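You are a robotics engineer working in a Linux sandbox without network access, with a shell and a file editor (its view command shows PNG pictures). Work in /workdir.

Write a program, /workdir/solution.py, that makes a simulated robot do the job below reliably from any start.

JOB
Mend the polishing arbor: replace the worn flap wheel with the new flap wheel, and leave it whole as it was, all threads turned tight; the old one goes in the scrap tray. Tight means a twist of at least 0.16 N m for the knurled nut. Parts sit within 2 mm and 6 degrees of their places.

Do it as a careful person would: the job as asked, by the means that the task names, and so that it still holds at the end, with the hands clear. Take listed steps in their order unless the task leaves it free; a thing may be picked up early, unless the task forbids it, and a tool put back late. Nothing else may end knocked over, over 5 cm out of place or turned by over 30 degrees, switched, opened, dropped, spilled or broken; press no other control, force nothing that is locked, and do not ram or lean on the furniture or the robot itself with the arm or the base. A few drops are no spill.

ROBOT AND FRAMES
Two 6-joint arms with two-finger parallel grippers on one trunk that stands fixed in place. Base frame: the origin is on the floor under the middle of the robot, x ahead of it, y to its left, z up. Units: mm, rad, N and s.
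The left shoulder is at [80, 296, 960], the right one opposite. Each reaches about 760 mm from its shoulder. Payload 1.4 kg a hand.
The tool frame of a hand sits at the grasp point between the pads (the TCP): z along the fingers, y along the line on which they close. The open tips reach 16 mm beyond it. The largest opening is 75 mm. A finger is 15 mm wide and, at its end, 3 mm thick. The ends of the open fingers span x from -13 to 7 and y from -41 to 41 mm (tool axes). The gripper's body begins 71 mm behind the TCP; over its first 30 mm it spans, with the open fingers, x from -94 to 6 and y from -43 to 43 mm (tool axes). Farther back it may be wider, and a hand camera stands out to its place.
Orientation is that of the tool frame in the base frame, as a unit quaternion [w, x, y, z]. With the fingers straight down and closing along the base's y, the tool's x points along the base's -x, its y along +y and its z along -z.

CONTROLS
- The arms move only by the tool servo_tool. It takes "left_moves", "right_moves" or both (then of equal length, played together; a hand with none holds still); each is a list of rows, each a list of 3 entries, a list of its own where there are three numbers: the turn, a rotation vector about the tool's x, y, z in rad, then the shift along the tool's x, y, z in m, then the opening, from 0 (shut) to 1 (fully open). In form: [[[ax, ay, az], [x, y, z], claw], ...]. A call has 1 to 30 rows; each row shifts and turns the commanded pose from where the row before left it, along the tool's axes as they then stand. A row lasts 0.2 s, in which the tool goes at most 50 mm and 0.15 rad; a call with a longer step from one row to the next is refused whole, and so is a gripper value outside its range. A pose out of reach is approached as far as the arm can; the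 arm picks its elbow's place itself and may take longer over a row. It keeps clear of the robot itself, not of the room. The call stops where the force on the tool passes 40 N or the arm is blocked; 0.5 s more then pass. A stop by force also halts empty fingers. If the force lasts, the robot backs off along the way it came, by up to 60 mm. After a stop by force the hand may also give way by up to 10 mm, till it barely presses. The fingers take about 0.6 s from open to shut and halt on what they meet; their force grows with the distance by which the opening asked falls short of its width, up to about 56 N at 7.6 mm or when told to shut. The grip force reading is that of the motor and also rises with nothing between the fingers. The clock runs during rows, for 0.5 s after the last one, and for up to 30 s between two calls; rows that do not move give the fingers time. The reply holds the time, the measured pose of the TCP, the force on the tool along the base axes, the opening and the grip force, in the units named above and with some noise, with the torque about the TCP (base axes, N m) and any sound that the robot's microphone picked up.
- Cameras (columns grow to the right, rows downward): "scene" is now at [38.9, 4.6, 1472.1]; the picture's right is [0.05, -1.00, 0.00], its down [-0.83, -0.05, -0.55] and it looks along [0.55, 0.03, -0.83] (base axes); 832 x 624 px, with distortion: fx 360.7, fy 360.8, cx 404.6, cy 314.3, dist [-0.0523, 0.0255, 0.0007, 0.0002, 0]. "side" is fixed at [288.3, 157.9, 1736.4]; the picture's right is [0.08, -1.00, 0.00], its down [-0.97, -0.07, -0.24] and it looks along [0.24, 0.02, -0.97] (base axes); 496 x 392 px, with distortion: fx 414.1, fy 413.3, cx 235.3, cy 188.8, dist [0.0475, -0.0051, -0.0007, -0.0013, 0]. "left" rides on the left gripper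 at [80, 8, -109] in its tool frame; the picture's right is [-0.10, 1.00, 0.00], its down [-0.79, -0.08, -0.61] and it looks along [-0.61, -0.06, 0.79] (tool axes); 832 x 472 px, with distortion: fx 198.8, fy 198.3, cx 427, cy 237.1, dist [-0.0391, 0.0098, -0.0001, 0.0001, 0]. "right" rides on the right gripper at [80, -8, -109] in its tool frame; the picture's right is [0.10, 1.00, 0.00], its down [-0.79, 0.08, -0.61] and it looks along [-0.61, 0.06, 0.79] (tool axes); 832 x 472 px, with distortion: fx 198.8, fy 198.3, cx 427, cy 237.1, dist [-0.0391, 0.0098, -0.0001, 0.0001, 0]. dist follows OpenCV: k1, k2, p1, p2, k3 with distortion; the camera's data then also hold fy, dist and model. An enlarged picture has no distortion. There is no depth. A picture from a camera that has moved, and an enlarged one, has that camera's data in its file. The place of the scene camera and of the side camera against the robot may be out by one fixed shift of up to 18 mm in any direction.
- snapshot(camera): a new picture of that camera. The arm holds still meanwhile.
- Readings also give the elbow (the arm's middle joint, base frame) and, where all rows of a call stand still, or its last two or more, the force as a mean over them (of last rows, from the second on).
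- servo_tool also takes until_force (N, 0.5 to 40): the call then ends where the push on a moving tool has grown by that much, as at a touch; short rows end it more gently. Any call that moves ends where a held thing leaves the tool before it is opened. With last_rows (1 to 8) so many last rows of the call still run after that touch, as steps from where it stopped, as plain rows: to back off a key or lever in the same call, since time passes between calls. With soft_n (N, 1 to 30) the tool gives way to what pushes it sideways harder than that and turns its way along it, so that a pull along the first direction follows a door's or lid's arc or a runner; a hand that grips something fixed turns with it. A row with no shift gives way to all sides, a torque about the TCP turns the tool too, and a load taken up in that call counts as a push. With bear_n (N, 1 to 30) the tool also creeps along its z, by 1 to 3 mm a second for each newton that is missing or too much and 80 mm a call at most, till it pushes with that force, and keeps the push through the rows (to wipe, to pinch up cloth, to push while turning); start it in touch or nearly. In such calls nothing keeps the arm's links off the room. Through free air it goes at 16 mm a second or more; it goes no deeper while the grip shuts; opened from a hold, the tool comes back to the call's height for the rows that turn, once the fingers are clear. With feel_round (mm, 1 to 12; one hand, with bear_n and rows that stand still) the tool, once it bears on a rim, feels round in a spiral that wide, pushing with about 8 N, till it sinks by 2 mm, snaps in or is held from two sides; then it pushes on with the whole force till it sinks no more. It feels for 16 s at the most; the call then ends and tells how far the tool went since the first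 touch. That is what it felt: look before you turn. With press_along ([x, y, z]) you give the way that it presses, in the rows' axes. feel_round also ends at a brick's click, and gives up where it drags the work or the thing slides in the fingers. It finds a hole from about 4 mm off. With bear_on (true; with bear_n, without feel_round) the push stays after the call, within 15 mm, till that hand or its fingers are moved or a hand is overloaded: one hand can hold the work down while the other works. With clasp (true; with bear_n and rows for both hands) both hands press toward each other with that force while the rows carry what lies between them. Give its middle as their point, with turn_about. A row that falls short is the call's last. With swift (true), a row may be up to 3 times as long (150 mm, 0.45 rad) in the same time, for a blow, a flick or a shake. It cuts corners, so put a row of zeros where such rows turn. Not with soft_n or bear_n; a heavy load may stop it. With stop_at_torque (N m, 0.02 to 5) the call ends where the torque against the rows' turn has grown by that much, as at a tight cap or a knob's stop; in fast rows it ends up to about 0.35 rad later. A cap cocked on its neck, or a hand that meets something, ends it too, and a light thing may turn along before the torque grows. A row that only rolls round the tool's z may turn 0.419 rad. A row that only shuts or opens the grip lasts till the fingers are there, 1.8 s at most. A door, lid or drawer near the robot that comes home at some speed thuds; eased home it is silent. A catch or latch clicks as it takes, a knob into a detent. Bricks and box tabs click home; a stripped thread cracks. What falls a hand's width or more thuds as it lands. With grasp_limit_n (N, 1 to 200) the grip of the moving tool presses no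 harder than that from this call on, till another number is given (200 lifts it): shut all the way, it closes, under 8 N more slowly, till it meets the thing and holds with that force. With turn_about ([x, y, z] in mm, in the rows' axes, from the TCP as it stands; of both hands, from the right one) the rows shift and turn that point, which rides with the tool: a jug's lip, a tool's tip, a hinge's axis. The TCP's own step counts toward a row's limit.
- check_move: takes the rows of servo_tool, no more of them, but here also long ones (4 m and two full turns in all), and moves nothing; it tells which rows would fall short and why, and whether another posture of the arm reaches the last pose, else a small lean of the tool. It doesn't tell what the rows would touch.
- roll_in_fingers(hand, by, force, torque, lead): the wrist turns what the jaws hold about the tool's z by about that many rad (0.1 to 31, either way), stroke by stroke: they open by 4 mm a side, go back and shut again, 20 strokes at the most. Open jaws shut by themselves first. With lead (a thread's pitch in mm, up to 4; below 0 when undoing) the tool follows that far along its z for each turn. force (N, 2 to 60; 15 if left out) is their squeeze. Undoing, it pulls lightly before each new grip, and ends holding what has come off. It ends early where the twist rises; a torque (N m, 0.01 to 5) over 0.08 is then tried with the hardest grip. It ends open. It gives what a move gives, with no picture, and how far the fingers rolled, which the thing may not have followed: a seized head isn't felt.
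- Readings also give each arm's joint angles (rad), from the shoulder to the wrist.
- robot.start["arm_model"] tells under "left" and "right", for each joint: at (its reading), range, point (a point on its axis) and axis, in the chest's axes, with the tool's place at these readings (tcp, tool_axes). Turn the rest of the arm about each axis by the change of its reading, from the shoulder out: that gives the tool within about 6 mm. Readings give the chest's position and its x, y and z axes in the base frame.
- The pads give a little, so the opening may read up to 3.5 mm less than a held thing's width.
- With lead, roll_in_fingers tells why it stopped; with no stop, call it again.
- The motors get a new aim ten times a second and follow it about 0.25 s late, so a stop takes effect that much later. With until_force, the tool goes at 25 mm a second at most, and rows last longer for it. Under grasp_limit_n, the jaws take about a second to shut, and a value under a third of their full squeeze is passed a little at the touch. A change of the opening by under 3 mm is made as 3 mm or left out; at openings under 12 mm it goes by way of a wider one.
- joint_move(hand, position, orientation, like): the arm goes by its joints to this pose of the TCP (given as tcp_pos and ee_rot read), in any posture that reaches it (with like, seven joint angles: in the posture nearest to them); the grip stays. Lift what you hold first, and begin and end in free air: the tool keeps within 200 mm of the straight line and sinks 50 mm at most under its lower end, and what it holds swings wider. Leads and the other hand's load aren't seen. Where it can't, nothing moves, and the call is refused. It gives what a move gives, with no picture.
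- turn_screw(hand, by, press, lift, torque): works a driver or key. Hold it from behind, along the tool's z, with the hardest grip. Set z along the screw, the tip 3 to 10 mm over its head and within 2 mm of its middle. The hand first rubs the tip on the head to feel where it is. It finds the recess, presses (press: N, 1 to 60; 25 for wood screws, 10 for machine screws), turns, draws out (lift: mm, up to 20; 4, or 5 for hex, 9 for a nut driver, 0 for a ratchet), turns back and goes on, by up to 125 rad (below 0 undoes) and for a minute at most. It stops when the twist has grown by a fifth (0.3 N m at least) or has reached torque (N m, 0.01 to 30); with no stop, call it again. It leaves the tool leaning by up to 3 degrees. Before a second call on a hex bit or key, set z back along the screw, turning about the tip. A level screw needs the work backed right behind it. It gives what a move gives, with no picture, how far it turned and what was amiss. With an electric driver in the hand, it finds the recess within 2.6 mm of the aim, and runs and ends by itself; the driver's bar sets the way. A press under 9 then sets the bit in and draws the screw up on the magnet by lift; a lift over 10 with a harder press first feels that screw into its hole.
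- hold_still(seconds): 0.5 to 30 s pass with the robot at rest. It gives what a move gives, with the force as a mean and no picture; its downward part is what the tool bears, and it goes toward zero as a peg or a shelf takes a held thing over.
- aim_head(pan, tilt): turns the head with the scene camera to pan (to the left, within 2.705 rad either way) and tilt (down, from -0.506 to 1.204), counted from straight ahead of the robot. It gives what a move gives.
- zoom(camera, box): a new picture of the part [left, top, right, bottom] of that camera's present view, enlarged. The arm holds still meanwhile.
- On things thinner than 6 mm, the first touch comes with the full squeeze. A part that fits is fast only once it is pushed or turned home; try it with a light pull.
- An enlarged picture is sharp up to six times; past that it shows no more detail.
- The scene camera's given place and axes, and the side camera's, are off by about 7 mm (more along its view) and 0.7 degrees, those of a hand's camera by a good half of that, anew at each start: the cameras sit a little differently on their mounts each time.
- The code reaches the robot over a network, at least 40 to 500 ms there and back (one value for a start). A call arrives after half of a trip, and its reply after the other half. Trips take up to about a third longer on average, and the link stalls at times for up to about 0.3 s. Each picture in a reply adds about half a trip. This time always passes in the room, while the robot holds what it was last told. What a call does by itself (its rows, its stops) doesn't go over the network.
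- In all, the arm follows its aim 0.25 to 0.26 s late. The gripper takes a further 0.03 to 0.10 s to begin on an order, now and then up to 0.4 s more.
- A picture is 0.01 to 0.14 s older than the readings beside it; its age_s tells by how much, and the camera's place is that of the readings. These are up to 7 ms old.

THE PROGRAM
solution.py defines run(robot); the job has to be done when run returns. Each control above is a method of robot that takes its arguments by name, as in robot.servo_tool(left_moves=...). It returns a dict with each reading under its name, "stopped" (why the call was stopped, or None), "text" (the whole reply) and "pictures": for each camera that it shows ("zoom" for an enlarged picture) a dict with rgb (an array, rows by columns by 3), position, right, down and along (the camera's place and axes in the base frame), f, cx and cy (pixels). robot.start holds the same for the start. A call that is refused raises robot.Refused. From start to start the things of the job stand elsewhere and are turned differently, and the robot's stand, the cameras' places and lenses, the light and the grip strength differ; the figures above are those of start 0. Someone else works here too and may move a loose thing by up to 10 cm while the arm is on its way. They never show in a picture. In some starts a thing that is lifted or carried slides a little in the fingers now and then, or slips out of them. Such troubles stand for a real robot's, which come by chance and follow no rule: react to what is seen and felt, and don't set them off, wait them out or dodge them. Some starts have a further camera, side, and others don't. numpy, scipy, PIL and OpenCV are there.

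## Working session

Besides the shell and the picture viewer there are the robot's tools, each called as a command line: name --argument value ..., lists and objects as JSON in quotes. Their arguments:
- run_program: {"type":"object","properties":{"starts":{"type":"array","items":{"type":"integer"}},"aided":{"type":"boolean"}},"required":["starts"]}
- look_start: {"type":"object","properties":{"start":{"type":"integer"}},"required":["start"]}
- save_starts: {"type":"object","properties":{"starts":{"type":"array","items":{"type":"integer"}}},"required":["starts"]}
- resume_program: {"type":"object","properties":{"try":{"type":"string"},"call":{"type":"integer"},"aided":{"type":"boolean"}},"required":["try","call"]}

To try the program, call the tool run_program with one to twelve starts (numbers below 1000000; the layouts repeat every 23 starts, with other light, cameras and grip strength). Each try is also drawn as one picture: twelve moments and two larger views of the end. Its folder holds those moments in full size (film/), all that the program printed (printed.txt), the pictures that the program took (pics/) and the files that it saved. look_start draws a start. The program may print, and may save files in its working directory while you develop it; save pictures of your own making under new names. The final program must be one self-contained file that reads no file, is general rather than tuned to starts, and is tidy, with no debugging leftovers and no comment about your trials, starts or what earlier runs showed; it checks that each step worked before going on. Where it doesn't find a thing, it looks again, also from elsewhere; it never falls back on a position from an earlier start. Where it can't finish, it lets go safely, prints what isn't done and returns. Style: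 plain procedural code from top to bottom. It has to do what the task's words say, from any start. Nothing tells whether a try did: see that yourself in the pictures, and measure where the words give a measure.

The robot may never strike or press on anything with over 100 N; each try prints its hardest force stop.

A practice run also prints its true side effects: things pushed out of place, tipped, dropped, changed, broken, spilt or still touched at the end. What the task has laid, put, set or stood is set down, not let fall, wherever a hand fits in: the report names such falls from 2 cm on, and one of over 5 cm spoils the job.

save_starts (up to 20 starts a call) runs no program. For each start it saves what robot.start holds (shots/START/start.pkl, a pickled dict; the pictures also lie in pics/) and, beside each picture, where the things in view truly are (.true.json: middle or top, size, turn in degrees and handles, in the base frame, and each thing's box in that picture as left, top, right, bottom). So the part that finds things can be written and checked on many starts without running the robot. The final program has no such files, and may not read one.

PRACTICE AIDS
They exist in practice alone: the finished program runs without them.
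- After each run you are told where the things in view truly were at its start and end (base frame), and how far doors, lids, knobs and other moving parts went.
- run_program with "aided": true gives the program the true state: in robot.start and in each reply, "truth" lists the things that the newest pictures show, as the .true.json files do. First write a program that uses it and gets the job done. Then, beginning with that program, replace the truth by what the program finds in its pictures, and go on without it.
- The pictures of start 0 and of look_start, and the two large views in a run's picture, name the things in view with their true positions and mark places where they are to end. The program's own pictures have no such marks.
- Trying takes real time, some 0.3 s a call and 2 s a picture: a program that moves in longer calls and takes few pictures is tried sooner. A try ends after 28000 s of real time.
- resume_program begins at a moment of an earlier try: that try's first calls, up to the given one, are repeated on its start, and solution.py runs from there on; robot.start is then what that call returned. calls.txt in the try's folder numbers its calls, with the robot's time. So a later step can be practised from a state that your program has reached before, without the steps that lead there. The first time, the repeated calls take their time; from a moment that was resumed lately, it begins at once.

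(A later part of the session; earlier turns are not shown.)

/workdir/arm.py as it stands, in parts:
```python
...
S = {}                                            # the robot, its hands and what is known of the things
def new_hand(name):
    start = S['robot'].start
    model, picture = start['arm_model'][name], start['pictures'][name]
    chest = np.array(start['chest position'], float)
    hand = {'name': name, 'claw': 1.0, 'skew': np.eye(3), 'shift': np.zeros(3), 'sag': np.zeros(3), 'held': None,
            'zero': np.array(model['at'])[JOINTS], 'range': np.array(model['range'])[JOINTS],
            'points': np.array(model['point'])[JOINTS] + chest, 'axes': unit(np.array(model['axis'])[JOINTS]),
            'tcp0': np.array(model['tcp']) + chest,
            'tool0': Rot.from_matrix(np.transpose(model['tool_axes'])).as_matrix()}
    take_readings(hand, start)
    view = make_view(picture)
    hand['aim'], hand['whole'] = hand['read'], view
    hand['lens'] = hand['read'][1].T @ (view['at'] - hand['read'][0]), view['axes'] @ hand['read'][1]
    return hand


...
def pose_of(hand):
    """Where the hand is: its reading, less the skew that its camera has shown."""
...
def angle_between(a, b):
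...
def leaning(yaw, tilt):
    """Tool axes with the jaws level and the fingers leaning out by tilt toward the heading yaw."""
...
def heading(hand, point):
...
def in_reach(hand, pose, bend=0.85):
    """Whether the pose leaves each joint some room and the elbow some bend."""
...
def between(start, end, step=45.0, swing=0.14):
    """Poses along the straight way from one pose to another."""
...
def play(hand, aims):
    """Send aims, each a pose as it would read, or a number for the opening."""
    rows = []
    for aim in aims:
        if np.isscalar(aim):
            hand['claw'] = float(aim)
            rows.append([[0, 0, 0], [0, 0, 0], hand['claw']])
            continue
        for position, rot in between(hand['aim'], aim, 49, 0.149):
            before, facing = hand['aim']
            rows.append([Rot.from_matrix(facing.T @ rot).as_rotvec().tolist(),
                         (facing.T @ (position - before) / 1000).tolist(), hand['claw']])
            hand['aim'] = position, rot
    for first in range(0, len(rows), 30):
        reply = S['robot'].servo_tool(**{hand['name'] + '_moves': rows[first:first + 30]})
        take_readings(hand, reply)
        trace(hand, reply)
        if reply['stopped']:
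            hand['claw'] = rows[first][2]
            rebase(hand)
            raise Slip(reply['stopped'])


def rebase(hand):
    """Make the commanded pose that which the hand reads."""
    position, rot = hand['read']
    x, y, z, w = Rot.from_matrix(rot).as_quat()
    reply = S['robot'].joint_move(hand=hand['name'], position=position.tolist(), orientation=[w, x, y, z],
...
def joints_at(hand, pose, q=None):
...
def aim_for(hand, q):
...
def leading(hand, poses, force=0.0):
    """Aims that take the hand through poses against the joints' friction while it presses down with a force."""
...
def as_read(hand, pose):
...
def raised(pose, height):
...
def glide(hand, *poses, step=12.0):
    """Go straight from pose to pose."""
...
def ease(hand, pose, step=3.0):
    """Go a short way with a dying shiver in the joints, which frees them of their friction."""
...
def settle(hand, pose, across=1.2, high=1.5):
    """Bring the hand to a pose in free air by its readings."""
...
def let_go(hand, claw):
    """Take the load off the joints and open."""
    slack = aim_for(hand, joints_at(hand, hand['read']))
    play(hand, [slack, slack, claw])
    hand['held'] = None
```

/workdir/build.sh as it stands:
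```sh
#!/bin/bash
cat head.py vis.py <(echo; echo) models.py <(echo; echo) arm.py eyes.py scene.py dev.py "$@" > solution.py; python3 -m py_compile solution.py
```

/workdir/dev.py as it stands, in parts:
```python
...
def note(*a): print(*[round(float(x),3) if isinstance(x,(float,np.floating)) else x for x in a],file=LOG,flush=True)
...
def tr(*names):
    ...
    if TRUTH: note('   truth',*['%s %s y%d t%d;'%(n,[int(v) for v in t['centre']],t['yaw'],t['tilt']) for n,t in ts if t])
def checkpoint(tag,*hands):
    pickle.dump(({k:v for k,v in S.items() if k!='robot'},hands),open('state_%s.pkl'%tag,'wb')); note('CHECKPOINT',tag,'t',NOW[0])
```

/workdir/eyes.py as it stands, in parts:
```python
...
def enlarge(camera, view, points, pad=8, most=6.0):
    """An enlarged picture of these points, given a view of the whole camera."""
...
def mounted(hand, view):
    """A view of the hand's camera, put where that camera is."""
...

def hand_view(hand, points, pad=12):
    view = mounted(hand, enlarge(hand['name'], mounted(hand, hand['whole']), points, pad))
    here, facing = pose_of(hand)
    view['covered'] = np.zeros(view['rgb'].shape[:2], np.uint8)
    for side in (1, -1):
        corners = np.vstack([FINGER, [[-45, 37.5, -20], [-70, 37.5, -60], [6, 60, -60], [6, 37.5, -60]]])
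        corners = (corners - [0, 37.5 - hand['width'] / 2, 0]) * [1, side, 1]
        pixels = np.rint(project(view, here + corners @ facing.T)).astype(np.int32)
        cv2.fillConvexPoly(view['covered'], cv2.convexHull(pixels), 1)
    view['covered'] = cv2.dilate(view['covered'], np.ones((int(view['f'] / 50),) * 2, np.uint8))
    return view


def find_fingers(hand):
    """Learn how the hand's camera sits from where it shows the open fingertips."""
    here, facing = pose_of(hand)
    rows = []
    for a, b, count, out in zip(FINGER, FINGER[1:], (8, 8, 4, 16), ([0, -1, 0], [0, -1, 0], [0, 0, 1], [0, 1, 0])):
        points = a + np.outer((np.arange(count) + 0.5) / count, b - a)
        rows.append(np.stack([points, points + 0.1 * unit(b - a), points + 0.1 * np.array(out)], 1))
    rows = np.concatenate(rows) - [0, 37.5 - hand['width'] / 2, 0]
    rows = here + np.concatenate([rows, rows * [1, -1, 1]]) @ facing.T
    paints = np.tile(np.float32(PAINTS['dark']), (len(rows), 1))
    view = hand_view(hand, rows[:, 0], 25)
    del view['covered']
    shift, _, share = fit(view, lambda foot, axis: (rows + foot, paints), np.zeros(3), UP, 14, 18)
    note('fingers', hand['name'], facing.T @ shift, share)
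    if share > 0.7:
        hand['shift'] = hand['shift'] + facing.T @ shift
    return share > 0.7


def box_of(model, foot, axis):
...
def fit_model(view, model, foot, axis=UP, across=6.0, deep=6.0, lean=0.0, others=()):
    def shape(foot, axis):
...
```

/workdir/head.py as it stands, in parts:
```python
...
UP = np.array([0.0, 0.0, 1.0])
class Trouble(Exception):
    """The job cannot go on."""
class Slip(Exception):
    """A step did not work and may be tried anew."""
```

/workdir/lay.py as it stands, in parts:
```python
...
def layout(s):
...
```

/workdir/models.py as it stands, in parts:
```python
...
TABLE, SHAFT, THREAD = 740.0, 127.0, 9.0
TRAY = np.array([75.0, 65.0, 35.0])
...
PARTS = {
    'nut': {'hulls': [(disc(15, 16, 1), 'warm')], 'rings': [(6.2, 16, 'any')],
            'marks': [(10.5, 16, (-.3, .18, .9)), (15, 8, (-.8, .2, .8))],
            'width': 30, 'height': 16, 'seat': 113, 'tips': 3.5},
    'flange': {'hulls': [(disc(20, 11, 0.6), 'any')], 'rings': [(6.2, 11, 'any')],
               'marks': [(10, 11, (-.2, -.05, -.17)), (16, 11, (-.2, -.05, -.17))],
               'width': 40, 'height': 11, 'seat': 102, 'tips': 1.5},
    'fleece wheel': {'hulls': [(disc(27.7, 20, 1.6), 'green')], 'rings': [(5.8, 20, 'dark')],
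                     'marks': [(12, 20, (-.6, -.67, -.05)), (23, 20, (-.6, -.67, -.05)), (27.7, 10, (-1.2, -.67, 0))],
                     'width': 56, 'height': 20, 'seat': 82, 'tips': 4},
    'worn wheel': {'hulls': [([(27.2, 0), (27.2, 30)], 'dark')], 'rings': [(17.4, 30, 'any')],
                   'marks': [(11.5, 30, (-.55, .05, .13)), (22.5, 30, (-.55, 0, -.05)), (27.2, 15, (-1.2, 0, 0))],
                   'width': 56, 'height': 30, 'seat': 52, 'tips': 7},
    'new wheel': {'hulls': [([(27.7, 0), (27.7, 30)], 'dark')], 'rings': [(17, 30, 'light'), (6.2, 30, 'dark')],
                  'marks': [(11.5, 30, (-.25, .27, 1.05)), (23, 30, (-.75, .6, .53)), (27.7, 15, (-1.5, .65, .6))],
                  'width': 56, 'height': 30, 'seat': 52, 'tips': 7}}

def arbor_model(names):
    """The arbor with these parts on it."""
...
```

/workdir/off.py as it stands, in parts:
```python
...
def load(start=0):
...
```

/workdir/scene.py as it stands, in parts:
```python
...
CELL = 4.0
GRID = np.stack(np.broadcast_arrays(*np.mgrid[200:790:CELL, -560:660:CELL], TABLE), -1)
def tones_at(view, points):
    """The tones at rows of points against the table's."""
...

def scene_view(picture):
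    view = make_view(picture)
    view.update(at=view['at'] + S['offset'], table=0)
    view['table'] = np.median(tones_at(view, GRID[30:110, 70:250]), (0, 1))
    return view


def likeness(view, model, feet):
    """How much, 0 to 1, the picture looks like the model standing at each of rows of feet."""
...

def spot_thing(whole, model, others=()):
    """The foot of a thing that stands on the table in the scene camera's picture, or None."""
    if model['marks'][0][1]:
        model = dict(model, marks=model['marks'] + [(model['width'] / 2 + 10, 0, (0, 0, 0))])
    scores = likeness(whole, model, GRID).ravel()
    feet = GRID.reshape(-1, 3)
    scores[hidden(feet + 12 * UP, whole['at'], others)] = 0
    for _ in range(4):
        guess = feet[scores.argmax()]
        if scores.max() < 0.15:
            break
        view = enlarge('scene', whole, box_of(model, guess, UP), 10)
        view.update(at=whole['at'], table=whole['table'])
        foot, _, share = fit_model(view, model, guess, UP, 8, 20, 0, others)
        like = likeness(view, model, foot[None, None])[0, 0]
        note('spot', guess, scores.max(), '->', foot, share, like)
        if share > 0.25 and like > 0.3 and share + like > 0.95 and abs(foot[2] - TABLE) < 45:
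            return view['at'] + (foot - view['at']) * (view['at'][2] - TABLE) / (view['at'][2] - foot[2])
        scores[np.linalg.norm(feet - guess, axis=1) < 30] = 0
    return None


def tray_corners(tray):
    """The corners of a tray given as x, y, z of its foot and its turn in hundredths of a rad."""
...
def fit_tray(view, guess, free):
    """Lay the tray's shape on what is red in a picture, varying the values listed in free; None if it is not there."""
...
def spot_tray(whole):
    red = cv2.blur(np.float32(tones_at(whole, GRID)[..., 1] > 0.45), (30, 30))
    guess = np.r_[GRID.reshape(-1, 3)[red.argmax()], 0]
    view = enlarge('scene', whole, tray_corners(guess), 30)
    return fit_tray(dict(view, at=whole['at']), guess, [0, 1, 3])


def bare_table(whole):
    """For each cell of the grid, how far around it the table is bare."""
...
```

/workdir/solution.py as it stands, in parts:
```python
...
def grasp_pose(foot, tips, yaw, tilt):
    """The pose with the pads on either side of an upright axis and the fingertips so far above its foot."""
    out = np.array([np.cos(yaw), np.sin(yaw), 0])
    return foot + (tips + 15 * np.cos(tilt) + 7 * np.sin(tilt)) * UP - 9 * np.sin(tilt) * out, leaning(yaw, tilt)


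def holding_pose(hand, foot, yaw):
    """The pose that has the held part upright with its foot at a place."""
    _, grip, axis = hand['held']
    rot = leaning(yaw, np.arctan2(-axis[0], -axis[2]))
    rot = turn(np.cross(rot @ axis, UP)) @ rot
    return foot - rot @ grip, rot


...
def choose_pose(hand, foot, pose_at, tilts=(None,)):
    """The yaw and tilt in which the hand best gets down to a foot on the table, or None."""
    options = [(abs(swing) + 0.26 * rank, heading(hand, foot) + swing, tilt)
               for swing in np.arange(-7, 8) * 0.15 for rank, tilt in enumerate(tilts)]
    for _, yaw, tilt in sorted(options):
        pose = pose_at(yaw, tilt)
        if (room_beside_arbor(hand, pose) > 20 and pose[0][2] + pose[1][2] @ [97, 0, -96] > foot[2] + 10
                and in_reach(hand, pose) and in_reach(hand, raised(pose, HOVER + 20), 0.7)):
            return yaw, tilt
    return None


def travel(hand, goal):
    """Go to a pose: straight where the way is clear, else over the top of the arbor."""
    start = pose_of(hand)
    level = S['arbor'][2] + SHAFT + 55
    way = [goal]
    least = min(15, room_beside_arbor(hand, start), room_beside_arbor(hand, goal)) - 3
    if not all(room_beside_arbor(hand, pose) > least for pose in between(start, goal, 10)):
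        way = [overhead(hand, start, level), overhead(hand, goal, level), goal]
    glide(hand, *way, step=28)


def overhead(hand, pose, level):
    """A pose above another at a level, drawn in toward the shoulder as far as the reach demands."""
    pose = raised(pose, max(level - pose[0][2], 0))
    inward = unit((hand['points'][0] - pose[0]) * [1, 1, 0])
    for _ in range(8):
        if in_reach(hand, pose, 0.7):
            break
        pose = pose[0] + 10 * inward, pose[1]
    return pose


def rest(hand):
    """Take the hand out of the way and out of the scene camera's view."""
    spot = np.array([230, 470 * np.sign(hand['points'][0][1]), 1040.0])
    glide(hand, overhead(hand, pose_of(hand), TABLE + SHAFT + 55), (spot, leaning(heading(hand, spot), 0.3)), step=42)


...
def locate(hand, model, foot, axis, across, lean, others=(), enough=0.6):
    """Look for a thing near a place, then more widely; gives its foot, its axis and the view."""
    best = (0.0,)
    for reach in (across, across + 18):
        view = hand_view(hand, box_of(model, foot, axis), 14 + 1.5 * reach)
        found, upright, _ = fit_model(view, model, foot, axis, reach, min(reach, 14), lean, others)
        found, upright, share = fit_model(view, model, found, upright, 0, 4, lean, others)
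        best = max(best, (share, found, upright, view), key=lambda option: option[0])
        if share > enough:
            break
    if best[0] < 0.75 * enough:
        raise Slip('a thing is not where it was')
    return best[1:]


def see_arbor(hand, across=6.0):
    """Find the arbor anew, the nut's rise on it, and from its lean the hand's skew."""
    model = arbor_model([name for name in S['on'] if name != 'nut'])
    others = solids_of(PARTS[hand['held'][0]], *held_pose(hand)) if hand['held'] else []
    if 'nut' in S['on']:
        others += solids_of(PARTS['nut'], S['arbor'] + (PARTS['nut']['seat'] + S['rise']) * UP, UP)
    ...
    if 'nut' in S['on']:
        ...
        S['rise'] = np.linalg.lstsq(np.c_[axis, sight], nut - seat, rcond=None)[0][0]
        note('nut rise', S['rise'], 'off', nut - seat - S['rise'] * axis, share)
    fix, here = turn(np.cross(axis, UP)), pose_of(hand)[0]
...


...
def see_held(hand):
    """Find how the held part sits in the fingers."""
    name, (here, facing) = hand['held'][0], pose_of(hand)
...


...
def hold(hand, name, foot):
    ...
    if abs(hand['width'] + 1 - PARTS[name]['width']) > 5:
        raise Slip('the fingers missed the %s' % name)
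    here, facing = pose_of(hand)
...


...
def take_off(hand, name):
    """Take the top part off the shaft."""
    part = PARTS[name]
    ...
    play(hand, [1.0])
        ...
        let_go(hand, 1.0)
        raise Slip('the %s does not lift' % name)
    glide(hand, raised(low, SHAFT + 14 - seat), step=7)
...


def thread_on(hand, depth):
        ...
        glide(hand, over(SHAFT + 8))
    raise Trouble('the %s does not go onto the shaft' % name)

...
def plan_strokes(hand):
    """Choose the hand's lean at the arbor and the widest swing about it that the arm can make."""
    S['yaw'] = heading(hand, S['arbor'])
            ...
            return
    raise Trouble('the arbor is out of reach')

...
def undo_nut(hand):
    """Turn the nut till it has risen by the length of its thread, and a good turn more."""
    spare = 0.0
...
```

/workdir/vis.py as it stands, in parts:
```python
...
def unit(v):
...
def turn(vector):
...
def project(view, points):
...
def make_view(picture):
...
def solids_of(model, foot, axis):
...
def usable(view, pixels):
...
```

```bash
cd /workdir; cp job.py job_old.py; python3 - <<'E'
s=open('scene.py').read()
s=s.replace('''def scene_view(picture):
    view = make_view(picture)
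    view.update(at=view['at'] + S['offset'], table=0)
    view['table'] = np.median(tones_at(view, GRID[30:110, 70:250]), (0, 1))
    return view
''','''def toned(view):
    """The view with the table's tone in it."""
    middle = GRID[30:110, 70:250]
    seen = usable(view, project(view, middle.reshape(-1, 3)))
    return dict(view, table=np.median(tones_at(dict(view, table=0), middle).reshape(-1, 3)[seen], 0))


def closer(whole, points, pad):
    return dict(enlarge(whole['camera'], whole, points, pad), at=whole['at'], axes=whole['axes'], table=whole['table'])
''')
s=s.replace('''def spot_thing(whole, model, others=()):
    """The foot of a thing that stands on the table in the scene camera's picture, or None."""
    if model['marks'][0][1]:
''','''def spot_thing(whole, model, enough, others=()):
    """The foot of a thing that stands on the table in a camera's whole picture, or None."""
    if 'width' in model:
''')
s=s.replace('''        view = enlarge('scene', whole, box_of(model, guess, UP), 10)
        view.update(at=whole['at'], table=whole['table'])
''','''        view = closer(whole, box_of(model, guess, UP), 10)
''')
s=s.replace("if share > 0.25 and like > 0.3 and share + like > 0.95 and abs(foot[2] - TABLE) < 45:","if min(share, like) > enough and abs(foot[2] - TABLE) < 45:")
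s=s.replace('''    view = enlarge('scene', whole, tray_corners(guess), 30)
    return fit_tray(dict(view, at=whole['at']), guess, [0, 1, 3])
''','''    return fit_tray(closer(whole, tray_corners(guess), 30), guess, [0, 1, 3])
''')
open('scene.py','w').write(s)

s=open('arm.py').read()
s=s.replace('''        if reply['stopped']:
            hand['claw'] = rows[first][2]
            rebase(hand)
            raise Slip(reply['stopped'])
''','''        if reply['stopped']:
            hand['aim'], hand['sag'] = hand['read'], np.zeros(3)
            raise Slip(reply['stopped'])
        if hand['held'] and not grips(hand, hand['held'][0]):
            raise Slip('the %s has left the fingers' % hand['held'][0])


def grips(hand, name):
    return abs(hand['width'] + 1.3 - PARTS[name]['width']) < 4
''')
s=s.replace('''    play(hand, [slack, slack, claw])
    hand['held'] = None
''','''    play(hand, [slack, slack])
    hand['held'] = None
    play(hand, [claw])
''')
s=s.replace("'sag': np.zeros(3), 'held': None,","'sag': np.zeros(3),\n            'held': None, 'resting': False, 'known': False,")
s=s.replace('''    rows = []
    for aim in aims:''','''    rows, hand['resting'] = [], False
    for aim in aims:''')
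open('arm.py','w').write(s)

s=open('eyes.py').read()
s=s.replace("def hand_view(hand, points, pad=12):","def hand_view(hand, points, pad=12, most=6.0):").replace("points, pad))\n    here","points, pad, most))\n    here")
s=s.replace('''        hand['shift'] = hand['shift'] + facing.T @ shift
    return share > 0.7
''','''        hand['shift'], hand['known'] = hand['shift'] + facing.T @ shift, True
''')
s=s.replace('''open fingertips."""
''','''open fingertips."""
    if hand['known']:
        return
''')
open('eyes.py','w').write(s)
E
cat > job.py <<'E'
# ---------------------------------------------------------------- getting about

# Balls (x, y, z, radius in the tool frame) that cover the open fingers, the gripper's body and the camera.
BALLS = np.array([[0, 40, 8, 9], [0, -40, 8, 9], [-12, 42, -18, 16], [-12, -42, -18, 16],
                  [-20, 42, -50, 24], [-20, -42, -50, 24],
                  [-20, 25, -95, 32], [-20, -25, -95, 32], [-70, 25, -95, 32], [-70, -25, -95, 32],
                  [85, 0, -118, 32], [45, 0, -135, 28]], float)
TILTS = (0.44, 0.52, 0.61, 0.7, 0.78, 0.87, 0.95)
HOVER = 52.0


def grasp_pose(foot, tips, yaw, tilt):
    """The pose with the pads on either side of an upright axis and the fingertips so far above its foot."""
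    out = np.array([np.cos(yaw), np.sin(yaw), 0])
    return foot + (tips + 15 * np.cos(tilt) + 7 * np.sin(tilt)) * UP - 9 * np.sin(tilt) * out, leaning(yaw, tilt)


def holding_pose(hand, foot, yaw):
    """The pose that has the held part upright with its foot at a place."""
    _, grip, axis = hand['held']
    rot = leaning(yaw, np.arctan2(-axis[0], -axis[2]))
    rot = turn(np.cross(rot @ axis, UP)) @ rot
    return foot - rot @ grip, rot


def held_pose(hand):
    here, facing = pose_of(hand)
    return here + facing @ hand['held'][1], facing @ hand['held'][2]


def arbor_pose(height, swing=0.0):
    return grasp_pose(S['arbor'], height, S['yaw'] + swing, S['tilt'])


def standing(but=None):
    """The solids of the arbor and of the parts that lie about."""
    solids = solids_of(arbor_model(S['on']), S['arbor'], UP)
    for name, foot in S['lying'].items():
        solids += solids_of(PARTS[name], foot, UP) * (name != but)
    return solids


def posts(but=None):
    """What is in the way, as upright posts: x, y, radius and top."""
    rim = tray_corners(S['tray'])[4:]
    rim = np.concatenate([np.linspace(a, b, 10) for a, b in zip(rim, np.roll(rim, 1, 0))])
    return np.array([[*foot[:2], radius + 1, foot[2] + height] for foot, _, radius, height in standing(but)]
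                    + [[x, y, 2, z] for x, y, z in rim])


def room(hand, pose, things):
    """The least gap between these posts and the hand with what it holds."""
    def gaps(points):
        return np.linalg.norm(points[:, None, :2] - things[:, :2], axis=2) - things[:, 2], points[:, 2:] - things[:, 3]
    beside, above = gaps(pose[0] + BALLS[:, :3] @ pose[1].T)
    least = (np.hypot(np.maximum(beside, 0), np.maximum(above, 0)) - BALLS[:, 3:]).min()
    if hand['held']:
        beside, above = gaps((pose[0] + pose[1] @ hand['held'][1])[None])
        least = min(least, np.maximum(beside - PARTS[hand['held'][0]]['width'] / 2, above).min())
    return least


def bare_at(point):
    cell = np.clip(np.rint((point - GRID[0, 0])[:2] / CELL).astype(int), 0, np.subtract(GRID.shape[:2], 1))
    return S['bare'][cell[0], cell[1]]


def choose_lean(hand, foot, pose_at, tilts=(None,), but=None, strain=True):
    """The yaw and tilt in which the hand best gets down to a foot on the table, or None."""
    things, options = posts(but), []
    for swing in np.arange(-8, 9) * 0.14:
        yaw = heading(hand, foot) + swing
        crowded = sum(bare_at(foot + turn(yaw * UP) @ [0, side, 0]) == 0 for side in (-58, -46, 46, 58))
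        options += [(abs(swing) + 0.26 * rank + 0.2 * crowded, yaw, tilt) for rank, tilt in enumerate(tilts)]
    for gap, bend in [(20, 0.85), (12, 0.7), (6, 0.55)][:1 + 2 * strain]:
        for _, yaw, tilt in sorted(options):
            pose = pose_at(yaw, tilt)
            if (room(hand, pose, things) > gap and pose[0][2] + pose[1][2] @ [97, 0, -96] > foot[2] + gap / 2
                    and in_reach(hand, pose, bend) and in_reach(hand, raised(pose, HOVER + 8), bend - 0.12)):
                return yaw, tilt
    return None


def lean_to_pick(hand, name, foot, least=0.0, strain=True):
    return choose_lean(hand, foot, lambda *lean: grasp_pose(foot, PARTS[name]['tips'], *lean),
                       [tilt for tilt in TILTS if tilt >= least], name, strain)


def lean_to_place(hand, foot, strain=True):
    return choose_lean(hand, foot, lambda yaw, _: holding_pose(hand, foot, yaw), strain=strain)


def overhead(hand, pose, level):
    """A pose above another at a level, drawn in toward the shoulder as far as the reach demands."""
    pose = raised(pose, max(level - pose[0][2], 0))
    inward = unit((hand['points'][0] - pose[0]) * [1, 1, 0])
    for _ in range(10):
        if in_reach(hand, pose, 0.55):
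            break
        pose = pose[0] + 6 * inward, pose[1]
    return pose


def travel(hand, goal):
    """Go to a pose: straight where the way is clear, else over the top of the arbor."""
    for other in S['hands']:
        if other is not hand:
            rest(other)
    start, things = pose_of(hand), posts()
    least = min(15, room(hand, start, things), room(hand, goal, things)) - 3
    for level in (0, TABLE + SHAFT + 55, TABLE + SHAFT + 85, TABLE + SHAFT + 115):
        way = [start, overhead(hand, start, level), overhead(hand, goal, level), goal]
        if all(room(hand, pose, things) > least for a, b in zip(way, way[1:]) for pose in between(a, b, 10)):
            break
    glide(hand, *way[1:], step=28)


def rest_pose(hand, swing=0.0):
    side = np.sign(hand['points'][0][1])
    return np.array([230, 470 * side, 1040.0]), leaning((0.78 - swing) * side, 0.3)


def rest(hand):
    """Take the hand out of the way and out of the scene camera's view."""
    if hand['resting']:
        return
    if hand['read'][0][2] < TABLE + SHAFT + 100:
        glide(hand, overhead(hand, pose_of(hand), TABLE + SHAFT + 85), step=28)
    glide(hand, rest_pose(hand), step=42)
    rebase(hand)
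    hand['resting'] = True


# ---------------------------------------------------------------- surveying

def table_views():
    """Whole pictures of the table: from the head, turned three ways, then from each hand."""
    robot = S['robot']
    for pan in (0.1, 0.45, -0.3):
        robot.aim_head(pan=pan, tilt=1.0)
        view = make_view(robot.snapshot(camera='scene')['pictures']['scene'])
        yield toned(dict(view, camera='scene', at=view['at'] + S['offset']))
    for hand in S['hands']:
        glide(hand, rest_pose(hand, 1.5))
        height, width = hand['whole']['rgb'].shape[:2]
        view = make_view(robot.zoom(camera=hand['name'], box=[0, 0, width, height])['pictures']['zoom'])
        yield toned(dict(mounted(hand, view), camera=hand['name']))
        rest(hand)


def is_on_arbor(whole, name):
    model, below = arbor_model(S['on'] + [name]), arbor_model(S['on'])
    view = closer(whole, box_of(model, S['arbor'], UP), 10)
    foot = fit_model(view, model, S['arbor'], UP, 8, 20)[0]
    like = likeness(view, dict(model, marks=model['marks'][len(below['marks']):]), foot[None, None])[0, 0]
    note('on arbor?', name, like)
    return like > 0.3


def survey(lost=None, trusted=False):
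    """Find the arbor, the tray, the loose parts, one that was lost, and the bare table.

    With trusted, the hand has just seen the arbor, which tells how far off the scene camera is."""
    for hand in S['hands']:
        rest(hand)
    if lost in S['on']:
        S['on'].remove(lost)
    missing = ['arbor', 'tray'] + sorted({*S['lying'], lost} - {None})
    S['lying'], mapped = {}, False
    for whole in table_views():
        if 'arbor' in missing:
            for names in [S['on']] + [S['on'] + [lost]] * bool(lost):
                foot = spot_thing(whole, arbor_model(names), 0.33)
                if foot is not None:
                    break
            else:
                continue
            off = (S['arbor'] - foot) * [1, 1, 0]
            if trusted and whole['camera'] == 'scene' and np.linalg.norm(S['offset'] + off) < 45:
                S['offset'], whole['at'], foot = S['offset'] + off, whole['at'] + off, foot + off
            S['arbor'] = foot
            missing.remove('arbor')
        if not mapped:
            S['bare'], mapped = bare_table(whole), True
        for name in missing[:]:
            found = spot_tray(whole) if name == 'tray' else spot_thing(whole, PARTS[name], 0.52, standing())
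            if found is not None and name == 'tray':
                S['tray'] = found
            elif found is not None:
                S['lying'][name] = found
            elif name == lost and name in next_on_arbor() and is_on_arbor(whole, name):
                S['on'].append(name)
            else:
                continue
            missing.remove(name)
        if not missing:
            note('SURVEY', S['arbor'], S['tray'], S['lying'], S['on'], 'offset', S['offset'], 't', NOW[0])
            return
    raise Trouble('not found: ' + ', '.join(missing))


def next_on_arbor():
    """The parts whose seat is the top of what is on the arbor."""
    top = max([52] + [PARTS[name]['seat'] + PARTS[name]['height'] for name in S['on']])
    return [name for name in PARTS if PARTS[name]['seat'] == top]


# ---------------------------------------------------------------- seeing with the hand

def locate(hand, model, foot, across, enough, others=(), top=0.0):
    """Find an upright thing near a place, and from its lean the hand's skew; gives its foot and the view."""
    fits = []
    for reach in (across, across + 18):
        view = hand_view(hand, box_of(model, foot, UP) + [foot + top * UP], 16 + 1.5 * reach, 4.5)
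        found, axis, _ = fit_model(view, model, foot, UP, reach, min(reach, 14), 0.08, others)
        fits.append((*fit_model(view, model, found, axis, 0, 4, 0.08, others), view))
        if fits[-1][2] > enough:
            break
    foot, axis, share, view = max(fits, key=lambda found: found[2])
    if share < 0.75 * enough or axis[2] < 0.98:
        raise Slip('a thing is not where it was')
    fix, here = turn(np.cross(axis, UP)), pose_of(hand)[0]
    hand['skew'] = fix @ hand['skew']
    return here + fix @ (foot - here), mounted(hand, view)


def see_arbor(hand, across=6.0):
    """Find the arbor anew, and the nut's rise on it."""
    others = solids_of(PARTS[hand['held'][0]], *held_pose(hand)) if hand['held'] else []
    if 'nut' in S['on']:
        others += solids_of(PARTS['nut'], S['arbor'] + (PARTS['nut']['seat'] + S['rise']) * UP, UP)
    model = arbor_model([name for name in S['on'] if name != 'nut'])
    S['arbor'], view = locate(hand, model, S['arbor'], across, 0.6, others, SHAFT + 25 * ('nut' in S['on']))
    S['skew'] = hand['skew']
    note('arbor', S['arbor'], 'skew', np.degrees(angle_between(np.eye(3), hand['skew'])))
    if 'nut' in S['on']:
        seat = S['arbor'] + PARTS['nut']['seat'] * UP
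        mirrored = [(seat, UP, 17, S['rise'] + 3)]
        nut, _, share = fit_model(view, PARTS['nut'], seat + S['rise'] * UP, UP, 3, 1.5, 0, mirrored)
        rise = np.linalg.lstsq(np.c_[UP, nut + 16 * UP - view['at']], nut - seat, rcond=None)[0][0]
        note('nut rise', rise, 'off', nut - seat - rise * UP, share)
        if share > 0.45:
            S['rise'] = rise


def see_held(hand):
    """Find how the held part sits in the fingers."""
    name, (here, facing), (foot, axis) = hand['held'][0], pose_of(hand), held_pose(hand)
    view = hand_view(hand, box_of(PARTS[name], foot, axis), 25, 3.5)
    fits = []
    for pitch in (0, 0.13, -0.13, 0.26, -0.26, 0.4, -0.4):
        rot = turn(facing[:, 1] * pitch)
        found = fit_model(view, PARTS[name], here + rot @ (foot - here), rot @ axis, 9, 7, 0.08)
        fits.append(fit_model(view, PARTS[name], *found[:2], 0, 4, 0.08))
        if fits[-1][2] > PARTS[name]['crisp']:
            break
    foot, axis, share = max(fits, key=lambda found: found[2])
    if share > 0.5 * PARTS[name]['crisp']:
        hand['held'] = name, facing.T @ (foot - here), facing.T @ axis
    note('held', *hand['held'], share)


# ---------------------------------------------------------------- on the table and in the tray

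def shut_on(hand, name, foot):
    """Grip a part and check by the fingers' width that they have it."""
    play(hand, [0.0])
    if not grips(hand, name):
        raise Slip('the fingers missed the %s' % name)
    here, facing = pose_of(hand)
    hand['held'] = name, facing.T @ (foot - here) * [1, 0, 1], facing.T @ UP
    see_held(hand)


def pick_up(hand, name, lean):
    part, foot = PARTS[name], S['lying'][name]
    note('PICK', hand['name'], name, lean, 't', NOW[0])
    play(hand, [1.0])
    travel(hand, grasp_pose(foot, HOVER + 8, *lean))
    find_fingers(hand)
    for height, across in ((HOVER + 8, 22), (part['height'] + 10, 7)):
        glide(hand, grasp_pose(foot, height, *lean))
        foot = locate(hand, part, foot, across, 0.8 * part['crisp'])[0]
        tr(name)
    if not in_reach(hand, grasp_pose(foot, HOVER, *lean), 0.35):
        raise Slip('the %s lies farther off than it seemed' % name)
    settle(hand, grasp_pose(foot, part['tips'], *lean), 2)
    shut_on(hand, name, foot)
    del S['lying'][name]
    glide(hand, raised(pose_of(hand), HOVER))
    tr(name)


def set_down(hand, foot, yaw):
    """Lower the held part from above a place till it stands, and let go."""
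    name = hand['held'][0]
    see_held(hand)
    pose = holding_pose(hand, foot, yaw)
    glide(hand, raised(pose, HOVER - 8), raised(pose, 12))
    for depth in (6, 14, 22, None):
        if depth is None or hand['read'][0][2] - pose[0][2] > 24:
            raise Slip('the %s does not come to stand' % name)
        glide(hand, raised(pose, -depth), step=6)
        if hand['read'][0][2] - pose[0][2] + depth > 5:
            break
    foot = held_pose(hand)[0]
    let_go(hand, min(1.0, (PARTS[name]['width'] + 18) / 75))
    S['lying'][name] = foot
    glide(hand, raised(pose_of(hand), HOVER + 8))
    note('PUT', name, foot, 't', NOW[0]); tr(name)


def choose_spot(hand, taker):
    """A bare place where this hand can set its part down and from which the taker can pick it up."""
    name, things = hand['held'][0], posts()
    spots = GRID[::3, ::3].reshape(-1, 3)
    gaps = (np.linalg.norm(spots[:, None, :2] - things[:, :2], axis=2) - things[:, 2]).min(1)
    gaps = np.minimum(gaps, S['bare'][::3, ::3].ravel())
    reach = np.max([np.linalg.norm((spots - h['points'][0])[:, :2], axis=1) for h in (hand, taker)], 0)
    cost = (0.2 * np.linalg.norm(spots - S['arbor'], axis=1) + 2 * np.maximum(85 - gaps, 0)
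            + 0.3 * np.maximum(reach - 450, 0) + 0.3 * np.maximum(300 - reach, 0))
    usable_spots = [k for k in cost.argsort() if gaps[k] > 44 and 230 < reach[k] < 600]
    for strain in (False, True):
        for spot in spots[usable_spots[:150]]:
            lean = lean_to_place(hand, spot, strain)
            if lean and lean_to_pick(taker, name, spot, S['tilt'] * (taker is S['hands'][0]), strain):
                return spot, lean[0]
    raise Trouble('there is no place for the %s' % name)


def park(hand, taker):
    spot, yaw = choose_spot(hand, taker)
    travel(hand, holding_pose(hand, spot + HOVER * UP, yaw))
    set_down(hand, spot, yaw)


def in_tray(foot):
    return (abs(turn(-S['tray'][3] / 100 * UP) @ (foot - S['tray'][:3]))[:2] < TRAY[:2] - 18).all()


def put_in_tray(hand):
    """Set the held part down in the middle of the tray; False where the hand does not get there."""
    for _ in range(4):
        floor = S['tray'][:3] + 4 * UP
        lean = lean_to_place(hand, floor, strain=hand is S['hands'][1] or S['tray'][1] > 0)
        if not lean:
            return False
        travel(hand, holding_pose(hand, floor + (HOVER + 8) * UP, lean[0]))
        view = hand_view(hand, tray_corners(S['tray']), 120)
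        rim = np.int32(project(view, np.array(box_of(PARTS[hand['held'][0]], *held_pose(hand)))))
        cv2.fillConvexPoly(view['covered'], cv2.convexHull(rim), 1)
        tray = fit_tray(view, np.r_[floor[:2], TABLE, S['tray'][3]], [0, 1, 2, 3])
        if tray is None:
            break
        S['tray'] = tray
        tr('tray')
        if np.linalg.norm((tray[:3] - floor)[:2]) < 15:
            set_down(hand, tray[:3] + 4 * UP, lean[0])
            return True
    raise Slip('the tray is not where it was')


# ---------------------------------------------------------------- on the shaft

def plan_strokes(hand):
    """Choose the hand's lean at the arbor and the widest swing about it that the arm can make."""
    S['yaw'] = heading(hand, S['arbor'])
    options = [(1.6 * tilt - swing, swing, tilt) for swing in (1.05, 0.9, 0.75, 0.6, 0.45) for tilt in TILTS]
    for _, S['swing'], S['tilt'] in sorted(options):
        if all(in_reach(hand, arbor_pose(SHAFT + 20, side * S['swing']), 0.9) for side in (-1, 0, 1)):
            return
    raise Trouble('the arbor is out of reach')


def meet_arbor(hand):
    """Bring the open hand over the arbor and find that."""
    plan_strokes(hand)
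    hand['skew'], S['angle'] = S['skew'], 0.0
    play(hand, [1.0])
    travel(hand, arbor_pose(SHAFT + 30))
    find_fingers(hand)
    see_arbor(hand, 22)


def seat_of(name):
    return PARTS[name]['seat'] + THREAD * (name == 'nut')


def take_off(hand, name):
    """Take the top part off the shaft."""
    note('TAKE', name, 't', NOW[0])
    meet_arbor(hand)
    glide(hand, arbor_pose(seat_of(name) + PARTS[name]['height'] + 5))
    see_arbor(hand, 5)
    settle(hand, arbor_pose(seat_of(name) + PARTS[name]['tips']))
    shut_on(hand, name, S['arbor'] + seat_of(name) * UP)
    low = pose_of(hand)
    glide(hand, raised(low, 9), step=4)
    tr(name, 'arbor')
    if hand['read'][0][2] - low[0][2] < 4:
        S['threaded'] = name == 'nut'
        let_go(hand, 1.0)
        raise Slip('the %s does not lift' % name)
    S['on'].remove(name)
    glide(hand, raised(low, SHAFT + 14 - seat_of(name)), step=7)
    tr(name, 'arbor')
    see_held(hand)


def thread_on(hand, over):
    """Bring the held part onto the tip of the shaft; over(height) is the pose that has its foot so high on it."""
    name = hand['held'][0]
    travel(hand, over(SHAFT + 20))
    see_arbor(hand, 16)
    for _ in range(4):
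        for _ in range(4):
            see_held(hand)
            settle(hand, over(SHAFT + 6), 0.7, 2.5)
            see_arbor(hand, 4)
            miss = held_pose(hand)[0] - S['arbor']
            note('miss', miss, np.degrees(held_pose(hand)[1][:2])); tr(name, 'arbor')
            if np.hypot(*miss[:2]) < 1.0:
                break
        ease(hand, over(SHAFT - 8), 1.5)
        see_arbor(hand, 4)
        see_held(hand)
        miss = held_pose(hand)[0] - S['arbor']
        note('down', miss, np.degrees(held_pose(hand)[1][:2])); tr(name, 'arbor')
        if miss[2] < SHAFT - 3 and np.hypot(*miss[:2]) < 3:
            return
        glide(hand, over(SHAFT + 8))
    raise Slip('the %s does not go onto the shaft' % name)


def put_on(hand):
    """Set the held part on its seat; False where the hand does not get there as it holds it."""
    name = hand['held'][0]
    note('PUT ON', name, 't', NOW[0])
    plan_strokes(hand)
    hand['skew'] = S['skew']

    def over(height):
        return holding_pose(hand, S['arbor'] + height * UP, S['yaw'])
    see_held(hand)
    if not (in_reach(hand, over(SHAFT + 20), 0.75) and in_reach(hand, over(seat_of(name)), 0.75)):
        return False
    thread_on(hand, over)
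    if seat_of(name) < SHAFT - 15:
        glide(hand, over(seat_of(name) + 4), step=7)
        ease(hand, over(seat_of(name) - 3))
    tr(name, 'arbor')
    if held_pose(hand)[0][2] > S['arbor'][2] + seat_of(name) + 5:
        raise Slip('the %s sticks on the shaft' % name)
    let_go(hand, 1.0)
    S['on'].append(name)
    glide(hand, raised(pose_of(hand), SHAFT + 15 - seat_of(name)))
    see_arbor(hand)
    tr(name, 'arbor')
    return True


# ---------------------------------------------------------------- the nut

def swing_to(hand, goal, pose_at, force=0.0, before=(), step=0.13):
    angles = np.linspace(S['angle'], goal, int(abs(goal - S['angle']) / step) + 2)
    S['angle'] = goal
    play(hand, [*before, *leading(hand, [pose_at(angle) for angle in angles], force)])


def gauge_strokes(hand, sides):
    """See from the middle and both ends of the swing how far the hand is off its readings; gives the nut's rise."""
    meet_arbor(hand)
    seen = []
    for side in sides:
        swing_to(hand, side * S['swing'], lambda angle: as_read(hand, arbor_pose(SHAFT + 18, angle)))
        see_arbor(hand, 12)
        seen.append(np.r_[S['arbor'], angle_between(np.eye(3), hand['skew']), S['rise']])
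    S['gauge'] = np.polyfit(sides, np.array(seen)[:, :6], 2)
    return np.median(seen, 0)[6]


def start_stroke(hand):
    """Bring the open fingers to either side of the nut; gives for each angle of the swing the pose as it reads."""
    height = PARTS['nut']['seat'] + S['rise'] + PARTS['nut']['tips']
    settle(hand, arbor_pose(height, S['angle']), 2, 2)
    now = np.r_[S['arbor'], angle_between(np.eye(3), hand['skew'])] - np.polyval(S['gauge'], S['angle'] / S['swing'])

    def pose_at(angle):
        seen = now + np.polyval(S['gauge'], angle / S['swing'])
        position, rot = grasp_pose(seen[:3], height, S['yaw'] + angle, S['tilt'])
        return position, turn(-seen[3:]) @ rot
    return pose_at


def stroke(hand, goal, pose_at, force):
    """Turn the nut while pressing on it, which keeps the arbor from turning along."""
    swing_to(hand, goal, pose_at, force, before=[0.0] * (hand['claw'] > 0))
    tr('nut', 'arbor')
    if not grips(hand, 'nut'):
        raise Slip('the fingers missed the nut')


def swing_back(hand, goal, pose_at):
    slack = aim_for(hand, joints_at(hand, pose_at(S['angle'])))
    swing_to(hand, goal, pose_at, before=[slack, slack, 0.62])
    see_arbor(hand, 5 + 3 * (goal == 0))


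def undo_nut(hand):
    """Turn the nut till it has risen by the length of its thread, and a good turn more."""
    rise = gauge_strokes(hand, (1, 0, -1))
    seated, spare = S.setdefault('seated', rise), 0.0
    for _ in range(70):
        pose_at = start_stroke(hand)
        stroke(hand, S['swing'], pose_at, 18 if S['rise'] - seated < 0.6 else 7)
        spare += 2 * S['swing'] * (S['rise'] - seated > THREAD - 1.6)
        S['rise'] = min(S['rise'] + 0.24 * 2 * S['swing'], THREAD + 1)
        swing_back(hand, 0.0 if spare > 7.5 else -S['swing'], pose_at)
        if spare > 7.5:
            S['threaded'] = False
            survey(trusted=True)
            return
    raise Trouble('the nut does not come undone')


def screw_nut(hand):
    """Run the nut down and turn it till the wrist feels it tight."""
    note('SCREW t', NOW[0])
    gauge_strokes(hand, (-1, 0, 1))
    for _ in range(70):
        pose_at = start_stroke(hand)
        if S['rise'] - S['seated'] > 1.2:
            stroke(hand, -S['swing'], pose_at, 7)
        else:
            while S['angle'] > -S['swing']:
                stroke(hand, max(S['angle'] - (0.1 if hand['moment'][2] > 0.16 else 0.25), -S['swing']), pose_at, 20)
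                if hand['moment'][2] > TIGHT:
                    note('TIGHT', hand['moment'], 't', NOW[0])
                    swing_back(hand, S['angle'], pose_at)
                    return
        swing_back(hand, S['swing'], pose_at)
    raise Trouble('the nut does not get tight')


TIGHT = 0.32

# ---------------------------------------------------------------- the job

def recover(name, why):
    """Get the hands clear, and find everything anew."""
    note('SLIP', name, why, 't', NOW[0]); tr(name or 'nut', 'arbor')
    holding = False
    for hand in S['hands']:
        if hand['resting']:
            continue
        if hand['held'] and grips(hand, name):
            holding, hand['claw'] = True, 0.0
            S['lying'].pop(name, None)
        else:
            hand['held'] = None
            play(hand, [1.0])
    survey(None if holding else name)


def fetch(name, taker, least):
    """Take a part from where it is, with the hand that is to have it if that reaches it."""
    left = S['hands'][0]
    if name in S['on']:
        if name == 'nut' and S['threaded']:
            undo_nut(left)
        take_off(left, name)
        return left
    for hand in sorted(S['hands'], key=lambda hand: hand is not taker):
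        lean = lean_to_pick(hand, name, S['lying'][name], least * (hand is taker))
        if lean:
            pick_up(hand, name, lean)
            return hand
    raise Trouble('the %s is out of reach' % name)


def tray_hand(name):
    """The hand that best gets down into the tray, and the tilt that it needs there."""
    floor = S['tray'][:3] + 4 * UP
    for hand in sorted(S['hands'], key=lambda hand: np.linalg.norm(hand['points'][0] - floor)):
        lean = lean_to_pick(hand, name, floor)
        if lean:
            return hand, lean[1]
    raise Trouble('the tray is out of reach')


def arrived(name, goal):
    if goal == 'arbor':
        return name in S['on']
    return name in S['lying'] and (goal == 'table' or in_tray(S['lying'][name]))


def bring(name, goal):
    """Bring a part to the table, the tray or the arbor, by way of the table where one grip does not do."""
    for _ in range(9):
        try:
            if arrived(name, goal):
                return
            taker, least = tray_hand(name) if goal == 'tray' else (S['hands'][0], S.get('tilt', 0))
            hand = next((hand for hand in S['hands'] if hand['held']), None) or fetch(name, taker, least)
            if not (put_in_tray(hand) if goal == 'tray' else goal == 'arbor' and hand is taker and put_on(hand)):
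                park(hand, taker)
        except Slip as slip:
            recover(name, slip)
    if not arrived(name, goal):
        raise Trouble('the %s did not get to the %s' % (name, goal))


def tighten():
    for _ in range(4):
        try:
            return screw_nut(S['hands'][0])
        except Slip as slip:
            recover('nut', slip)
            bring('nut', 'arbor')
    raise Trouble('the nut does not get tight')


def run(robot):
    S.update(robot=robot, on=['worn wheel', 'fleece wheel', 'flange', 'nut'], lying={'new wheel': None}, rise=0.0,
             threaded=True, offset=np.zeros(3), arbor=np.zeros(3), skew=np.eye(3))
    step = resume()
    if not step:
        S['hands'] = new_hand('left'), new_hand('right')
        survey()
    for k, (name, goal) in enumerate([('nut', 'table'), ('flange', 'table'), ('fleece wheel', 'table'), ('worn wheel', 'tray'),
                       ('new wheel', 'arbor'), ('fleece wheel', 'arbor'), ('flange', 'arbor'), ('nut', 'arbor')]):
        if k >= step:
            bring(name, goal)
            checkpoint(k + 1)
    tighten()
    survey()
    note('DONE t', NOW[0])
E
python3 - <<'E'
s=open('/workdir/models.py').read()
s=s.replace("'seat': 113, 'tips': 3.5}","'seat': 113, 'tips': 3.5, 'crisp': 0.75}").replace("'seat': 102, 'tips': 1.5}","'seat': 102, 'tips': 1.5, 'crisp': 0.72}").replace("'seat': 82, 'tips': 4}","'seat': 82, 'tips': 4, 'crisp': 0.72}")
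s=s.replace("'seat': 52, 'tips': 7},","'seat': 52, 'tips': 7, 'crisp': 0.45},").replace("'seat': 52, 'tips': 7}}","'seat': 52, 'tips': 7, 'crisp': 0.6}}")
open('/workdir/models.py','w').write(s)
s=open('/workdir/dev.py').read()
a=s.index('def checkpoint')
s=s[:a]+'''def checkpoint(tag):
    pickle.dump({k:v for k,v in S.items() if k!='robot'},open('state_%s.pkl'%tag,'wb')); note('CHECKPOINT',tag,'t',NOW[0])
RESUME=None
def resume():
    if not RESUME: return 0
    S.update(pickle.load(open('/workdir/runs/%s/state_%d.pkl'%RESUME,'rb'))); return RESUME[1]


'''
open('/workdir/dev.py','w').write(s)
E
./build.sh job.py
cat > t11.py <<'E'
import off,numpy as np,time
from lay import layout
G=off.load(); S=G['S']; UP=G['UP']; np.set_printoptions(precision=2,suppress=True)
S.update(on=[],rise=0.,skew=np.eye(3),bare=np.full(G['GRID'].shape[:2],100.))
L,R=S['hands']=G['new_hand']('left'),G['new_hand']('right')
rng=np.random.default_rng(0); bad=0;n=0
for s in range(23):
    T=layout(s); S['arbor']=np.r_[T['polishing arbor'][:2],740.]; t=T['scrap tray']; S['tray']=np.array([t[0],t[1],740,np.radians(t[2])*100]); w=np.r_[T['new flap wheel'][:2],740.]
    S['lying']={'new wheel':w}; G['plan_strokes'](L); t0=time.time()
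    lean=G['lean_to_pick'](L,'new wheel',w,S['tilt']); th,tt=G['tray_hand']('worn wheel')
    o=[]
    for k in range(8):
        p=w+90*np.r_[np.cos(k*np.pi/4),np.sin(k*np.pi/4),0]
        if np.linalg.norm(p-S['arbor'])<70 or np.linalg.norm((p-S['tray'][:3]))<105: o.append('.'); continue
        S['lying']={'new wheel':p}
        o.append('L' if G['lean_to_pick'](L,'new wheel',p,S['tilt']) else 'R' if G['lean_to_pick'](R,'new wheel',p) else 'X%d'%np.linalg.norm((p-L['points'][0])[:2]))
    print(s,S['tilt'],S['swing'],lean and (round(lean[0]-G['heading'](L,w),2),lean[1]),th['name'],tt,*o,'%.1fs'%(time.time()-t0))
for h in (L,R): print([G['in_reach'](h,G['rest_pose'](h,a)) for a in (0,1,1.5)])
E
python3 t11.py | sed 's/np.float64//g'
```

```text
0 0.44 1.05 ((0.14), 0.52) right 0.44 L L L L L . . L 1.5s
1 0.44 1.05 ((0.0), 0.44) right 0.44 L L L L L L . L 0.1s
2 0.44 1.05 ((0.0), 0.44) right 0.44 L . L L L L L L 0.1s
3 0.44 1.05 ((-0.28), 0.44) right 0.44 L L L L . . . L 0.8s
4 0.44 1.05 ((0.0), 0.44) right 0.44 . . L L L L L L 0.1s
5 0.44 1.05 ((0.0), 0.44) right 0.44 L L L L L L L L 0.2s
6 0.7 1.05 ((0.0), 0.7) right 0.44 L L L L L L L L 0.1s
7 0.44 1.05 ((0.0), 0.44) right 0.44 L L L L L L L L 0.1s
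8 0.52 1.05 ((0.0), 0.52) right 0.44 L L L L L L L L 0.1s
9 0.44 1.05 ((-0.28), 0.61) right 0.44 X697 L L L . L L L 10.4s
10 0.44 1.05 ((0.0), 0.52) right 0.44 L L L L . L L L 1.4s
11 0.44 1.05 ((0.0), 0.44) right 0.44 L L L L L . . L 0.0s
12 0.44 1.05 ((0.0), 0.44) right 0.44 L L L L L L . . 0.0s
13 0.44 1.05 ((0.0), 0.44) right 0.44 L L L L L L L L 0.4s
14 0.44 1.05 ((0.0), 0.44) right 0.44 L L L L L L L L 0.2s
15 0.44 1.05 ((0.0), 0.44) right 0.44 L L L L L L L L 0.0s
16 0.44 1.05 ((0.0), 0.44) right 0.44 L L L L L L L L 0.0s
17 0.44 1.05 ((0.0), 0.44) right 0.44 L L L L L L L . 0.0s
18 0.44 1.05 ((0.0), 0.44) left 0.44 L L L L L L L L 0.0s
19 0.44 1.05 ((0.0), 0.44) right 0.44 L L L L L L L L 0.0s
20 0.44 1.05 ((0.0), 0.44) right 0.44 L L L L L . L L 0.2s
21 0.52 1.05 ((0.0), 0.52) right 0.44 L L L L L L L L 0.1s
22 0.44 1.05 ((0.0), 0.52) right 0.44 L L L L L L L L 1.7s
[True, True, False]
[True, True, False]
```

```bash
cd /workdir; sed -i 's/rest_pose(hand, 1.5)/rest_pose(hand, 1.15)/' job.py; sed -i 's/(0,1,1.5)/(0,1.15,1.3)/; s/for s in range(23)/for s in range(1)/' t11.py; ./build.sh job.py; python3 t11.py | tail -2
```

```text
[True, False, False]
[True, False, False]
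```

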